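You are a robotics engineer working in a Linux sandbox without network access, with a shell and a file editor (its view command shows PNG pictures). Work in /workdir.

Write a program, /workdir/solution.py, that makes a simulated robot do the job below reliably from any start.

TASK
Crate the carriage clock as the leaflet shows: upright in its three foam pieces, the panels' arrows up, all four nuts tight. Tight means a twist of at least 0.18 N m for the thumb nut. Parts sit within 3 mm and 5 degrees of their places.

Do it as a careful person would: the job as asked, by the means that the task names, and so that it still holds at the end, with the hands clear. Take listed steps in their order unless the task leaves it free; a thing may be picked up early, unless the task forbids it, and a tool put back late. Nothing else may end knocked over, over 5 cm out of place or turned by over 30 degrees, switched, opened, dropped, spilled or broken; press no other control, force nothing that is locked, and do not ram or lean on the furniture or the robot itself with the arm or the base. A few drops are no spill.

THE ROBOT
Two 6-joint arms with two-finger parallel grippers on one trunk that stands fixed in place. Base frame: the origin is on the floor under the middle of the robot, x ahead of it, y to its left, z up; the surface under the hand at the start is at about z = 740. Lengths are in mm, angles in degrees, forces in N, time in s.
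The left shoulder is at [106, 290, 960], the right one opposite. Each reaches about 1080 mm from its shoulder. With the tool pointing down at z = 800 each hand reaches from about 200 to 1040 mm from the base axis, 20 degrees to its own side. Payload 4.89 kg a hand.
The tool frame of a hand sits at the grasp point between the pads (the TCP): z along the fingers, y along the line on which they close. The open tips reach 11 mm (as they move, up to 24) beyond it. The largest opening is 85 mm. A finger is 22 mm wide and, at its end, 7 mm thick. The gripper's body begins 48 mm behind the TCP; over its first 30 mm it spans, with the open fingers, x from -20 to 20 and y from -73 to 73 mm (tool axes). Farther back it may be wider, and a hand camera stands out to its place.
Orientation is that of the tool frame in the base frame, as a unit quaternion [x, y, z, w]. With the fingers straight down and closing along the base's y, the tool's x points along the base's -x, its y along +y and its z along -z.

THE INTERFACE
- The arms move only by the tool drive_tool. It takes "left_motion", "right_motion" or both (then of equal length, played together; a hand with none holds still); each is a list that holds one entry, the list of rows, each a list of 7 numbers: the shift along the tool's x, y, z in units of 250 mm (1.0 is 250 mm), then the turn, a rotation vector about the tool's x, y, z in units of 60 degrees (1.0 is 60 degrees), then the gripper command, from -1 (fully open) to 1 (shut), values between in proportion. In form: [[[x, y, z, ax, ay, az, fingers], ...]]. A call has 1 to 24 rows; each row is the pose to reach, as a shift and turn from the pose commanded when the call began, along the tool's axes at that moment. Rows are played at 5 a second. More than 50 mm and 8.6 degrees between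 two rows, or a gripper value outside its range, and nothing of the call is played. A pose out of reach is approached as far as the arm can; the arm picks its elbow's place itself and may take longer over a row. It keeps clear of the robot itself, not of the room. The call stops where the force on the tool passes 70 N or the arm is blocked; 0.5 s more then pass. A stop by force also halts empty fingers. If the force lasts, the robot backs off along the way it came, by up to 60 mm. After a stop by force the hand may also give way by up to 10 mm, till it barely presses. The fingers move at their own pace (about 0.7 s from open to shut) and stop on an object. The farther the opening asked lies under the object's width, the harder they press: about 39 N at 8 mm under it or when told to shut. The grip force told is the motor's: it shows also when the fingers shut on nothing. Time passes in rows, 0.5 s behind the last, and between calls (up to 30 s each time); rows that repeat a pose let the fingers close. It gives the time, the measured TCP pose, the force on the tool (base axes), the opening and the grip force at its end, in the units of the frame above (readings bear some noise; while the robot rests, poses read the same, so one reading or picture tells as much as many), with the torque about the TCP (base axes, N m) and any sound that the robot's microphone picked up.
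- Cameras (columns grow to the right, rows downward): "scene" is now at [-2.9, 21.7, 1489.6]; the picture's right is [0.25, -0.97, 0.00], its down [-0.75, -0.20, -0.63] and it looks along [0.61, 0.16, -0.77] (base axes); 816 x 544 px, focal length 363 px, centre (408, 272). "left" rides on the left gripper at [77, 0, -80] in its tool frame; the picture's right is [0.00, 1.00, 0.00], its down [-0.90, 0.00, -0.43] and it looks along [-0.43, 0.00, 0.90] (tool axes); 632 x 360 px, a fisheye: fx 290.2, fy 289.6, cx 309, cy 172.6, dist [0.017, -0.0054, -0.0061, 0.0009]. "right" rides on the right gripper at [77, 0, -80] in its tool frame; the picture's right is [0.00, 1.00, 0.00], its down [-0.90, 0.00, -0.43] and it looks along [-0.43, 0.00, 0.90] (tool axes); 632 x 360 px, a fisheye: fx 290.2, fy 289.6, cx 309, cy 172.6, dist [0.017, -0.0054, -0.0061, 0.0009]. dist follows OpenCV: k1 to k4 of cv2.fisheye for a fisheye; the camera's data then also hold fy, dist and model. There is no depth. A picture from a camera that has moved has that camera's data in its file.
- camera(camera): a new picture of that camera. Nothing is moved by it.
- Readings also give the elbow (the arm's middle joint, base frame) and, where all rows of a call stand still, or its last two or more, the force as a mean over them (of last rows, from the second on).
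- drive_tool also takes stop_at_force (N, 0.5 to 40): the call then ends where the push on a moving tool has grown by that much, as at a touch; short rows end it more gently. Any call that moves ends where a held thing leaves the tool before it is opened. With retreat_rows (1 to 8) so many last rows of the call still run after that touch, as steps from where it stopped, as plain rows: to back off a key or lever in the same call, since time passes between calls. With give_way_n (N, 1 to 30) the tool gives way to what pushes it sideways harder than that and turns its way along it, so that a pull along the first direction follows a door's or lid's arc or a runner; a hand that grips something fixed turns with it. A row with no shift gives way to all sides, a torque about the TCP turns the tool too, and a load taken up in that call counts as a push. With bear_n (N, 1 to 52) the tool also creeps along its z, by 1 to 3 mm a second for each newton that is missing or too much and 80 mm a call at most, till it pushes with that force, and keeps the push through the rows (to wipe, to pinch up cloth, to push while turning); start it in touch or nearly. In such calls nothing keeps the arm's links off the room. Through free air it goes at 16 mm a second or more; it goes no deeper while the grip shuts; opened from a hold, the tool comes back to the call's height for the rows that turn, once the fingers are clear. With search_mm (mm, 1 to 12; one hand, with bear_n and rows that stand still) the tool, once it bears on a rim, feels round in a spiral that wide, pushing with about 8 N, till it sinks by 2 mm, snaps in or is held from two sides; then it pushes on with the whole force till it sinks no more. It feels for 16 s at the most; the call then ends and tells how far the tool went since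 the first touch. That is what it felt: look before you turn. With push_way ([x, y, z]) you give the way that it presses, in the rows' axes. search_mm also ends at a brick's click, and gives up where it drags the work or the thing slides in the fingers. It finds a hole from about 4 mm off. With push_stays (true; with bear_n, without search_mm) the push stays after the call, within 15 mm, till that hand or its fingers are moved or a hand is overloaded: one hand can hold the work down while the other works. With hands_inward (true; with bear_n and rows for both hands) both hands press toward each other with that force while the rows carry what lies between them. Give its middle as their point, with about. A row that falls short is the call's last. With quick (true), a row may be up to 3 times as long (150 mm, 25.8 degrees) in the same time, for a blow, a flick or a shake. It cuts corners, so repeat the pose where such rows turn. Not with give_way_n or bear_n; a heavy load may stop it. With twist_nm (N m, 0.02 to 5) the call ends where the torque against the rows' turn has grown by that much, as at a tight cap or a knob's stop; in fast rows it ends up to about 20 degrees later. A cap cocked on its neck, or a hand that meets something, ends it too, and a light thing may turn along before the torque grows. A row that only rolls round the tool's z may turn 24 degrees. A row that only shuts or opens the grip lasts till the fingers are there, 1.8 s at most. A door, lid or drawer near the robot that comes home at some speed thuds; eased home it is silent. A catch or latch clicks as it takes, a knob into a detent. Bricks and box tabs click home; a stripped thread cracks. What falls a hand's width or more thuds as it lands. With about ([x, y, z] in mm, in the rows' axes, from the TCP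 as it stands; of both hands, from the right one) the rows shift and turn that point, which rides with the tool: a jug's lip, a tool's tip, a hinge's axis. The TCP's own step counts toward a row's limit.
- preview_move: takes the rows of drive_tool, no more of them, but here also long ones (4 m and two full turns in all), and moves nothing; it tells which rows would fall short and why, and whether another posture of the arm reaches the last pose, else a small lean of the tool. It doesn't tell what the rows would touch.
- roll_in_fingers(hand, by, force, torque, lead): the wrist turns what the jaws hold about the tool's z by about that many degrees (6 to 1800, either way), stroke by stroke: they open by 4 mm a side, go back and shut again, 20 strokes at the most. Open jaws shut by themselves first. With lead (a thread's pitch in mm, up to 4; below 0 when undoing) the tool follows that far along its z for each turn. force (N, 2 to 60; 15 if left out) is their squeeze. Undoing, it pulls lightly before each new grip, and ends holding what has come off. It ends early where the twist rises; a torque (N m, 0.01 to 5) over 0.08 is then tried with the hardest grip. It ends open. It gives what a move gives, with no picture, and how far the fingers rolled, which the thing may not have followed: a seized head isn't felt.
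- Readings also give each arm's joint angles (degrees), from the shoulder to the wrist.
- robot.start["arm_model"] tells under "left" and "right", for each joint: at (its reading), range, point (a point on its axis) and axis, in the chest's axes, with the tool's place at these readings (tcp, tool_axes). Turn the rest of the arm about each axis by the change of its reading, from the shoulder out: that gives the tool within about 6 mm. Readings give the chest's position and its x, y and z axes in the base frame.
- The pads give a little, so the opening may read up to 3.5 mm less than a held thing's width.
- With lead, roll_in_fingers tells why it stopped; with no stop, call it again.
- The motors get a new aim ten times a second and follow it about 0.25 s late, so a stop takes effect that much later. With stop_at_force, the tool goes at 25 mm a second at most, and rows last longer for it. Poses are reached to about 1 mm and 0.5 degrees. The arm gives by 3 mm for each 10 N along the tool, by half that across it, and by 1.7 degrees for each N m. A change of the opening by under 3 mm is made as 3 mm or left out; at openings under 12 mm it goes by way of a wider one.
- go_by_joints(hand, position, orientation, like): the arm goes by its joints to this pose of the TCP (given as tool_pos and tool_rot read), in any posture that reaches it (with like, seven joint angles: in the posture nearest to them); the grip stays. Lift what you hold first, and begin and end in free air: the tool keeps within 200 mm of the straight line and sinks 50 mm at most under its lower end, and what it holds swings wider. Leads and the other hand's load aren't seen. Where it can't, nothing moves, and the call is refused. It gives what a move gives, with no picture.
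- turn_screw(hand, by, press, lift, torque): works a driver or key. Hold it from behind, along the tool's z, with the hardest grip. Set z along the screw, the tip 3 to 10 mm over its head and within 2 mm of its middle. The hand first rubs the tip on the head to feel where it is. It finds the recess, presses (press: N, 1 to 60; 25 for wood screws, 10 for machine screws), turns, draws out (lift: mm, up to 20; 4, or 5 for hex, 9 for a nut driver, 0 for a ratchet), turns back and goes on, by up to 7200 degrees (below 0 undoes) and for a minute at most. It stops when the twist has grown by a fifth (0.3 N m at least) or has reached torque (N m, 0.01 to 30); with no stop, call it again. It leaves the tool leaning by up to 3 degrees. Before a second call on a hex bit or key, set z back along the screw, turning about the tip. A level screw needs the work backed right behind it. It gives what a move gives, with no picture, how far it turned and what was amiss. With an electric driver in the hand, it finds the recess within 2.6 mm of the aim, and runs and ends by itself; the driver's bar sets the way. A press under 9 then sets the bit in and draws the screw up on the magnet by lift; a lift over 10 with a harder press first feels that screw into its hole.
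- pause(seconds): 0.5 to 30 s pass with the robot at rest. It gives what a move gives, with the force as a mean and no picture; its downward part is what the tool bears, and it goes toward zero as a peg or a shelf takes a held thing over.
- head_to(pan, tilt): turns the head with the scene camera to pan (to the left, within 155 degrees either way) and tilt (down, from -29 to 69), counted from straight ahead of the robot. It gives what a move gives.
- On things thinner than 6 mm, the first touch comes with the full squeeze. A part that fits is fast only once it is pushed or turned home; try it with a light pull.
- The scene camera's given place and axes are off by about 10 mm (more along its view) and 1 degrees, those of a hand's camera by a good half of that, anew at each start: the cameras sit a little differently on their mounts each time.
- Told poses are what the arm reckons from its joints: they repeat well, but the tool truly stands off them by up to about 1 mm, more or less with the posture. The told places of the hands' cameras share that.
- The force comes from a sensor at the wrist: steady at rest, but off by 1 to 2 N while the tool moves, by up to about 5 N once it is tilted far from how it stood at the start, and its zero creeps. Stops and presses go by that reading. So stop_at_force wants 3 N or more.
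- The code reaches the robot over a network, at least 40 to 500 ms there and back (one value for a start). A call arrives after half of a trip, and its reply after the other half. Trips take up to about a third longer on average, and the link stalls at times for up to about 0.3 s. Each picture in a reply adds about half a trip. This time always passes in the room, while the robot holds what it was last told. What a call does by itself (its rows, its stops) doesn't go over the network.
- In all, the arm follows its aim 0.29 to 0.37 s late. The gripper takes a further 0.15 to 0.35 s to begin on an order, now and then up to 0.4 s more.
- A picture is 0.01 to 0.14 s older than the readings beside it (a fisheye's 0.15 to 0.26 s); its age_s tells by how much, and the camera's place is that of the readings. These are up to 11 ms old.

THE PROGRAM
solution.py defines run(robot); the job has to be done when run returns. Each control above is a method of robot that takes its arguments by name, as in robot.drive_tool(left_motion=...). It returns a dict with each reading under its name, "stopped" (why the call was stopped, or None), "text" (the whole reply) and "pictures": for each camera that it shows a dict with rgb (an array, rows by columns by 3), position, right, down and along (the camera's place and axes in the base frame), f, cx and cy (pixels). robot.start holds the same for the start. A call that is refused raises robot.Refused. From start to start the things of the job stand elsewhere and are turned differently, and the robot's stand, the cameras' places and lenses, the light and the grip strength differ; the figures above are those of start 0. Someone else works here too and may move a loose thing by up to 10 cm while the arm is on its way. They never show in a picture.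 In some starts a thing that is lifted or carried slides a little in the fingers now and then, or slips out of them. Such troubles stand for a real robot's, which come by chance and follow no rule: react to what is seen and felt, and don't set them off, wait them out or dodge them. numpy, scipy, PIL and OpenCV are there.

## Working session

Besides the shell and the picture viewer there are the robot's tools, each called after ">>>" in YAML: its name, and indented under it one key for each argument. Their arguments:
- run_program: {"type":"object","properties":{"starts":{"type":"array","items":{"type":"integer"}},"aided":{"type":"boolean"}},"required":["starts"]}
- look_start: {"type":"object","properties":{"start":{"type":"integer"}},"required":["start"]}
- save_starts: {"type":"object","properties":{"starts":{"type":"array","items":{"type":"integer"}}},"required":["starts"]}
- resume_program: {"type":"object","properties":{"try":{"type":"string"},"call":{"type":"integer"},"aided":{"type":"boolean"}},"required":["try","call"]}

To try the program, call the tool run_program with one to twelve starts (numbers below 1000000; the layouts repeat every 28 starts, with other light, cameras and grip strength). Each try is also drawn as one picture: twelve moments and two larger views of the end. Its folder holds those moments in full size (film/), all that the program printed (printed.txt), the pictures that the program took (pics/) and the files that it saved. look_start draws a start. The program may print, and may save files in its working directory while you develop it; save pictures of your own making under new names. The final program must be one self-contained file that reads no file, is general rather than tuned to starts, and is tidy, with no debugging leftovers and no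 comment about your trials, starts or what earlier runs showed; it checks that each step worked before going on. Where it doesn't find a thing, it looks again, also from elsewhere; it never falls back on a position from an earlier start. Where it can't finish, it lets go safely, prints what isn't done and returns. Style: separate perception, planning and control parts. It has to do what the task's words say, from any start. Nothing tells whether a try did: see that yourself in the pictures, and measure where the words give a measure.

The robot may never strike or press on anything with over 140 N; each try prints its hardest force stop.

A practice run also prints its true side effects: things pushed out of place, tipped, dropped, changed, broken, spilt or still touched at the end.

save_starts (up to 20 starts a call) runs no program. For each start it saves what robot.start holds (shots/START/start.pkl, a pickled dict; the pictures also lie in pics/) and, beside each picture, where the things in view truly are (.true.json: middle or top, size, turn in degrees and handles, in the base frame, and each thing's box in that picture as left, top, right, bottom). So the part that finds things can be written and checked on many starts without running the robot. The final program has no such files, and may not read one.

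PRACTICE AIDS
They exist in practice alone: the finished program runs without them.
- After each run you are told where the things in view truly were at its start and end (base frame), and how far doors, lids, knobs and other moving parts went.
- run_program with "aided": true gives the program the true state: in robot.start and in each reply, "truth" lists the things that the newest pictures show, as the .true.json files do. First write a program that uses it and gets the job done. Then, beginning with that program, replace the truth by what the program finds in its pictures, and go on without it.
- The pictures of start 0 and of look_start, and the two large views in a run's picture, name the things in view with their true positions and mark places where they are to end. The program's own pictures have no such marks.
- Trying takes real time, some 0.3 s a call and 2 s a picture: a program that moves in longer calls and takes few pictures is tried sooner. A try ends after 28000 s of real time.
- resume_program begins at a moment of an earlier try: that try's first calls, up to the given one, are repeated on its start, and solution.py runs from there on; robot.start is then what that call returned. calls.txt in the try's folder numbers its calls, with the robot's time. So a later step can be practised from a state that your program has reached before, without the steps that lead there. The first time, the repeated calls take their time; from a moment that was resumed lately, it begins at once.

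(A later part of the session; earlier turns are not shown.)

```bash
cd /workdir; grep -h PRINT runs/024_start106/log.txt | cut -c1-200; echo; grep -h PRINT runs/024_start70/log.txt | cut -c1-200; grep -h -i -B3 -A1 "70 N\|passed" runs/024_start106/log.txt | cut -c1-220 | head -30
```

```text
PRINT collar 38 w 39.6 39.6 ff 0.1 weight -0.89 merit 0.73 [ 0.11  0.   -1.05  0.31  0.08  0.09] ['0.3:0.76', '-0.5:4.05', '-0.8:7.73']
PRINT collar 41 w 42.4 43.2 ff 0.1 weight -0.64 merit 0.77 [ 0.01  0.08 -1.94  0.31  0.46  0.03] ['0.1:0.58', '-1.6:1.69', '-1.7:3.46']
PRINT collar 44 w 45.6 46.8 ff 0.0 weight -0.75 merit 0.72 [ 0.16  0.07 -1.99  0.3   0.51  0.  ] ['0.4:0.55', '-1.5:0.91', '-1.8:5.32']
PRINT collar 47 w 48.0 48.8 ff 0.0 weight -0.60 merit 0.64 [ 0.32  0.12 -3.54  0.32  0.57 -0.01] ['0.2:0.39', '-1.9:0.27', '-2.9:0.69']
PRINT collar 50 w 52.0 53.2 ff 2.5 weight -0.93 merit 0.68 [-0.11 -0.    7.68  0.32  0.12 -0.3 ] ['2.7:5.61', '1.4:6.83', '1.9:5.33']
PRINT collar 54 w 59.2 56.8 ff 1.1 weight -0.55 merit 0.58 [-9.81 -0.17  3.63  0.1  -0.01 -0.  ] ['2.1:5.13', '-1.7:5.34', '-3.5:4.22']
PRINT pad 74 w 74.4 74.8 ff 0.1 weight -0.79 merit 0.73 [ 0.01 -0.2  -3.09  0.19 -0.46  0.07] ['0.3:0.44', '-2.0:0.63', '-2.7:1.22']
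PRINT pad 77 w 78.4 78.4 ff 0.1 weight -0.73 merit 0.76 [ 0.01 -0.19 -4.48  0.16 -0.45  0.07] ['0.1:0.83', '-2.2:0.58', '-3.3:0.71']
PRINT pad 80 w 81.2 81.2 ff 0.0 weight -0.48 merit 0.75 [ 0.05 -0.17 -5.72  0.13 -0.5   0.03] ['-0.1:0.46', '-2.3:0.58', '-3.3:0.62']
PRINT pad 83 w 82.4 82.4 ff 0.1 weight -0.56 merit 0.74 [ 0.17 -0.12 -6.03  0.09 -0.59  0.05] ['-0.1:0.91', '-2.4:0.61', '-3.5:0.49']
PRINT cradle 41 w 42.4 42.8 ff 0.0 weight -0.67 merit 0.73 [ 0.56 -0.   -2.48  0.3  -0.06  0.18] ['0.6:0.67', '-1.5:1.39', '-1.5:4.08']
PRINT cradle 44 w 44.4 48.0 ff 0.1 weight -0.72 merit 0.72 [ 0.65 -0.09 -0.72  0.38 -0.17 -0.01] ['0.8:0.46', '0.3:6.46', '0.0:8.66']
PRINT cradle 47 w 50.0 52.8 ff 1.8 weight 0.55 merit 0.29 [ 3.43  0.22 -8.14 -0.03 -1.87 -0.09] ['2.9:8.50', '-0.6:3.83', '-2.7:3.28']
PRINT cradle 50 w 52.8 55.2 ff 1.5 weight -2.32 merit 0.36 [-1.69 -1.64 12.67  0.93  1.87  0.04] ['11.6:1.89', '-0.7:4.89', '-2.6:4.24']
PRINT Stopped: dev stop.
PRINT Not done: cradle, clock, collar, post, post, post, post, panel, panel, panel, panel, pad, top, bar, bar, nut, nut, nut, nut

PRINT collar 38 w 38.4 38.8 ff 0.0 weight -0.83 merit 0.66 [ 0.13  0.31 -0.97  0.09 -0.09  0.2 ] ['-0.3:0.32', '-0.7:3.94', '-0.8:6.71']
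PRINT collar 41 w 42.0 42.4 ff 0.1 weight -0.76 merit 0.70 [ 0.37  0.06 -1.54  0.3  -0.2   0.18] ['0.0:0.88', '-0.7:2.86', '-0.7:5.39']
PRINT collar 44 w 45.6 45.6 ff 0.1 weight -0.64 merit 0.62 [ 0.27 -0.01 -2.38  0.29 -0.12  0.14] ['-0.1:0.73', '-2.0:1.19', '-2.1:3.31']
PRINT collar 47 w 48.1 48.1 ff 0.1 weight -1.09 merit 0.63 [ 0.28 -0.05 -3.06  0.2  -0.15  0.08] ['0.0:1.15', '-2.1:0.59', '-2.5:2.41']
PRINT collar 50 w 51.1 51.1 ff 0.0 weight -0.84 merit 0.62 [ 0.11  0.11 -4.04  0.06 -0.09 -0.04] ['-0.1:1.08', '-2.3:1.09', '-3.1:0.94']
PRINT collar 54 w 54.3 54.3 ff 1.3 weight -0.69 merit 0.66 [-2.61  0.02  4.64  0.11 -0.44  0.05] ['2.8:4.79', '2.6:4.04', '1.5:8.37']
PRINT pad 74 w 71.6 75.2 ff 0.1 weight -0.42 merit 0.79 [-0.04 -0.06  0.2   0.02 -0.01  0.19] ['0.3:2.63', '-0.3:5.02', '-2.1:4.71']
PRINT pad 77 w 78.1 78.1 ff 0.1 weight -0.70 merit 0.75 [-0.17 -0.06 -4.47 -0.04 -0.53  0.19] ['0.0:0.94', '-2.0:1.10', '-4.2:0.80']
PRINT pad 80 w 80.8 80.8 ff 0.0 weight -0.63 merit 0.74 [-0.2  -0.05 -5.36 -0.04 -0.41  0.23] ['0.1:0.80', '-2.2:0.82', '-4.1:0.65']
PRINT pad 83 w 84.0 84.0 ff 0.1 weight -0.30 merit 0.73 [-0.21 -0.03 -6.84 -0.06 -0.4   0.2 ] ['0.0:0.89', '-2.3:0.66', '-4.0:0.83']
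PRINT cradle 41 w 42.0 42.4 ff 0.0 weight -1.08 merit 0.78 [ 0.32 -0.06 -1.69  0.35  0.14 -0.01] ['0.1:1.13', '-1.2:3.61', '-1.2:6.54']
PRINT cradle 44 w 45.2 46.0 ff 0.0 weight -0.68 merit 0.73 [ 0.5  -0.05 -2.85  0.25 -0.25 -0.1 ] ['0.1:0.35', '-1.9:0.56', '-2.2:4.71']
PRINT cradle 47 w 48.5 48.8 ff 0.1 weight -0.84 merit 0.70 [-0.02 -0.1  -3.09  0.21 -0.18 -0.21] ['-0.2:0.37', '-2.3:0.86', '-2.3:3.46']
PRINT cradle 50 w 52.1 52.8 ff 0.0 weight -0.78 merit 0.57 [-0.35 -0.16  0.48  0.31 -0.24 -0.18] ['1.1:2.87', '0.8:7.64', '0.2:9.00']
PRINT Stopped: dev stop.
PRINT Not done: cradle, clock, collar, post, post, post, post, panel, panel, panel, panel, pad, top, bar, bar, nut, nut, nut, nut
   #107 drive l saf=20 10 t 203.9 [611.6 464.2 806.2] F[0.3 0.5 3.4] w 50.4 1.3   e[-0.6 0.2 2.7] c[-0.2 -0.3 2.5] a0.5 M [-0.02, 0.03, 0.02]
   #108 pause r seconds=1.0 0 t 205.6 [399.6 -700.1 1077.4] F[-0.3 -1.0 1.0] w 85.2 0.0    M [0.13, -0.06, 0.0]
   #109 drive l saf=20 2 t 206.9 [611.6 464.3 804.9] F[0.3 0.2 2.8] w 51.6 1.3   e[-0.6 0.3 3.4] c[-0.2 -0.2 3.2] a0.3 M [-0.01, 0.01, 0.02]
   #110 pause r seconds=1.0 0 t 208.2 [399.4 -700.2 1077.5] F[-0.5 -0.9 0.2] w 85.2 0.2 stopped (left hand): the force on the tool passed its limit at 70 N (the readings are from after the stop)   M [0.14, -0.07, 0.03]
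   #111 drive l saf=20 1 t 210.2 [611.6 464.4 805.4] F[0.2 0.2 2.1] w 52.8 1.1 r1 (left hand): the force on the tool passed its limit at 70 N (the readings are from after the stop)   M [-0.03, 0.01, 0.01]
   #112 pause r seconds=1.0 0 t 212.0 [399.2 -700.2 1077.5] F[-1.1 -0.2 0.4] w 85.2 0.1    M [0.05, -0.16, 0.0]
--
   #119 pause r seconds=1.0 0 t 226.1 [399.6 -700.1 1077.5] F[-0.9 0.1 0.5] w 85.2 0.1    M [0.0, -0.15, 0.03]
  view 33 l
  load collar [0.31 0.29 0.28 0.24 0.58 0.58 0.16 0.58] [-9.81 -0.17  3.63  0.1  -0.01 -0.  ]
   #121 drive l saf=20 10 t 230.0 [612.2 463.8 805.6] F[0.1 0.4 2.5] w 56.4 2.1 r10 (left hand): the force on the tool passed its limit at 70 N (the readings are from after the stop)   M [-0.01, 0.0, 0.02]
   #122 pause r seconds=1.0 0 t 231.8 [399.5 -700.2 1077.5] F[-1.0 -0.4 0.7] w 85.2 0.1    M [0.09, -0.17, 0.0]
```

```bash
cd /workdir; W=150 dev/lg 023 108 "===== 1 clock call 81" | sed 's/ c\[[^]]*\]//' | grep -E "=====|== plan|PRINT|view|FOUND|track|load" | awk '/view/{printf "%s ", $2; next}{print}' | cut -c1-170 | head -50
```

```text
===== 1 clock call 81 t 147.4 real 338
== plan clock left slot [635 201 776] tilt 0 lean 0 heading 5 open 68 68 cost 1.45
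41   track clock [0.68] [-0.48 -0.61  1.14 -0.01  0.   -0.12]
42   track clock [0.73] [ 0.39  0.36 -0.38 -0.01 -0.    0.03]
PRINT injected drop clock 77
43   load clock [ 0.08 -0.06 -0.12 -0.15 -0.18 -0.15 -0.21 -0.12] [ 0.09  0.01  0.   -0.    0.    0.  ]
PRINT clock: the clock left the fingers
44 45 46 47 48 49 FOUND lacking {} low [('clock' 0.46 (635 202 776))]
===== 1 clock call 105 t 187.8 real 420
== plan clock left slot [635 202 776] tilt 0 lean 0 heading 14 open 68 68 cost 1.35
50   track clock [0.45 0.33 0.34] [-0.87 -0.27  0.76  0.   -0.01  1.11]
51   track clock [0.11 -0.02 -0.01] [0. 0. 0. 0. 0. 0.]
PRINT clock: the clock is not where it was
52 53 54 55 56 57 FOUND lacking {'clock': 1} low []
===== 1 clock call 122 t 220.7 real 483
58 59 60 61 62 63 64 65 66 67 68 69 70 71 72 73 74 75 76 77 78 79 80 81 FOUND lacking {} low []
== plan clock left slot [610 291 777] tilt 0 lean 0 heading 18 open 68 68 cost 1.77
82 83   track clock [0.36 0.25 0.24] [0. 0. 0. 0. 0. 0.]
PRINT clock: the clock is not where it was
84 85 86 87 88 89 FOUND lacking {} low []
===== 1 clock call 177 t 302.5 real 640
== plan clock left slot [609 292 777] tilt 0 lean 0 heading -72 open 58 68 cost 3.94
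90   track clock [0.68] [-0.67  0.76 -0.06  0.01 -0.03 -0.11]
91   track clock [0.62] [ 0.57 -0.34 -0.52  0.    0.01 -1.51]
92   load clock [ 0.11 -0.03 -0.09 -0.12 -0.09 -0.11 -0.08 -0.09] [ 0.11 -0.    0.   -0.   -0.    0.  ]
PRINT clock: the clock left the fingers
93 94 95 96 97 98 FOUND lacking {'clock': 1} low []
===== 1 clock call 201 t 344.6 real 723
99 100 101 102 103 104 105 106 107 108 109 110 111 112 113 114 115 116 117 118 119 120 121 122 FOUND lacking {} low []
== plan clock left slot [632 281 777] tilt 0 lean 0 heading 20 open 68 68 cost 1.82
123 124   track clock [0.39 0.27 0.27] [0. 0. 0. 0. 0. 0.]
PRINT clock: the clock is not where it was
125 126 127 128 129 130 FOUND lacking {} low []
===== 1 clock call 257 t 427.9 real 886
== plan clock left slot [632 280 776] tilt 0 lean 0 heading 21 open 68 68 cost 7.12
131   track clock [0.38 0.29 0.23] [0. 0. 0. 0. 0. 0.]
PRINT clock: the clock is not where it was
132 133 134 135 136 137 FOUND lacking {} low []
===== 1 clock call 272 t 452.9 real 929
== plan clock left slot [632 280 776] tilt 0 lean 0 heading -159 open 68 68 cost 9.96
138   track clock [0.73] [-1.25  0.22  0.91 -0.01  0.   -0.47]
139   track clock [0.68] [-0.02 -0.47 -0.33  0.01  0.   -0.31]
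140   load clock [0.19 0.11 0.12 0.01 0.19 0.19 0.03 0.05] [ 3.34 -0.12 14.45  0.22 -4.51 -0.04]
141   load clock [ 0.2   0.09  0.14 -0.02  0.25  0.3   0.25  0.03] [ 3.26 -0.27 13.39  0.01 -1.98 -0.3 ]
142   load clock [0.38 0.35 0.41 0.26 0.3  0.24 0.27 0.22] [-4.84  0.46 11.89 -0.17  1.4  -0.1 ]
143   load clock [0.61 0.47 0.38 0.37] [-0.01  0.04  0.   -0.    0.    0.  ]
144   load clock [0.47 0.43 0.38 0.35 0.35 0.33 0.32 0.32] [-0.45 -0.01 -0.    0.    0.    0.  ]
145 146   track clock [0.61 0.51 0.49] [ 0.84  1.   -0.59  0.58 -0.7  -0.22]
===== 2 collar call 309 t 528.7 real 1089
== plan collar left slot [711 340 766] tilt 0 lean 0 heading 37 open 20 20 cost 5.08
```

```bash
cd /workdir && wc -l src/*.py && ls runs | tail -20
```

```text
   163 src/a_geometry.py
   238 src/b_shapes.py
   392 src/c_camera.py
   361 src/d_finding.py
   245 src/e_scene.py
    92 src/f_reach.py
   137 src/g_grasps.py
   333 src/h_planner.py
   152 src/i_control.py
   453 src/j_job.py
  2566 total
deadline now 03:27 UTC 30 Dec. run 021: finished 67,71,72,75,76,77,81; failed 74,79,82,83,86
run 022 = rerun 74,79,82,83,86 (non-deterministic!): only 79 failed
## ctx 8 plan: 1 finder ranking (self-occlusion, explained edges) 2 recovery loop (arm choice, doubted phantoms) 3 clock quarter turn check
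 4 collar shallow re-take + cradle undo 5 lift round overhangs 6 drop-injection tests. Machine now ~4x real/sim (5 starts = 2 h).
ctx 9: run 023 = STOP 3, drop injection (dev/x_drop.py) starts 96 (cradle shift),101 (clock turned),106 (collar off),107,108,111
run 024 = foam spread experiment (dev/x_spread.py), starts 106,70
021_start76
021_start77
021_start79
021_start81
021_start82
021_start83
021_start86
022_start74
022_start79
022_start82
022_start83
022_start86
023_start101
023_start106
023_start107
023_start108
023_start111
023_start96
024_start106
024_start70
```

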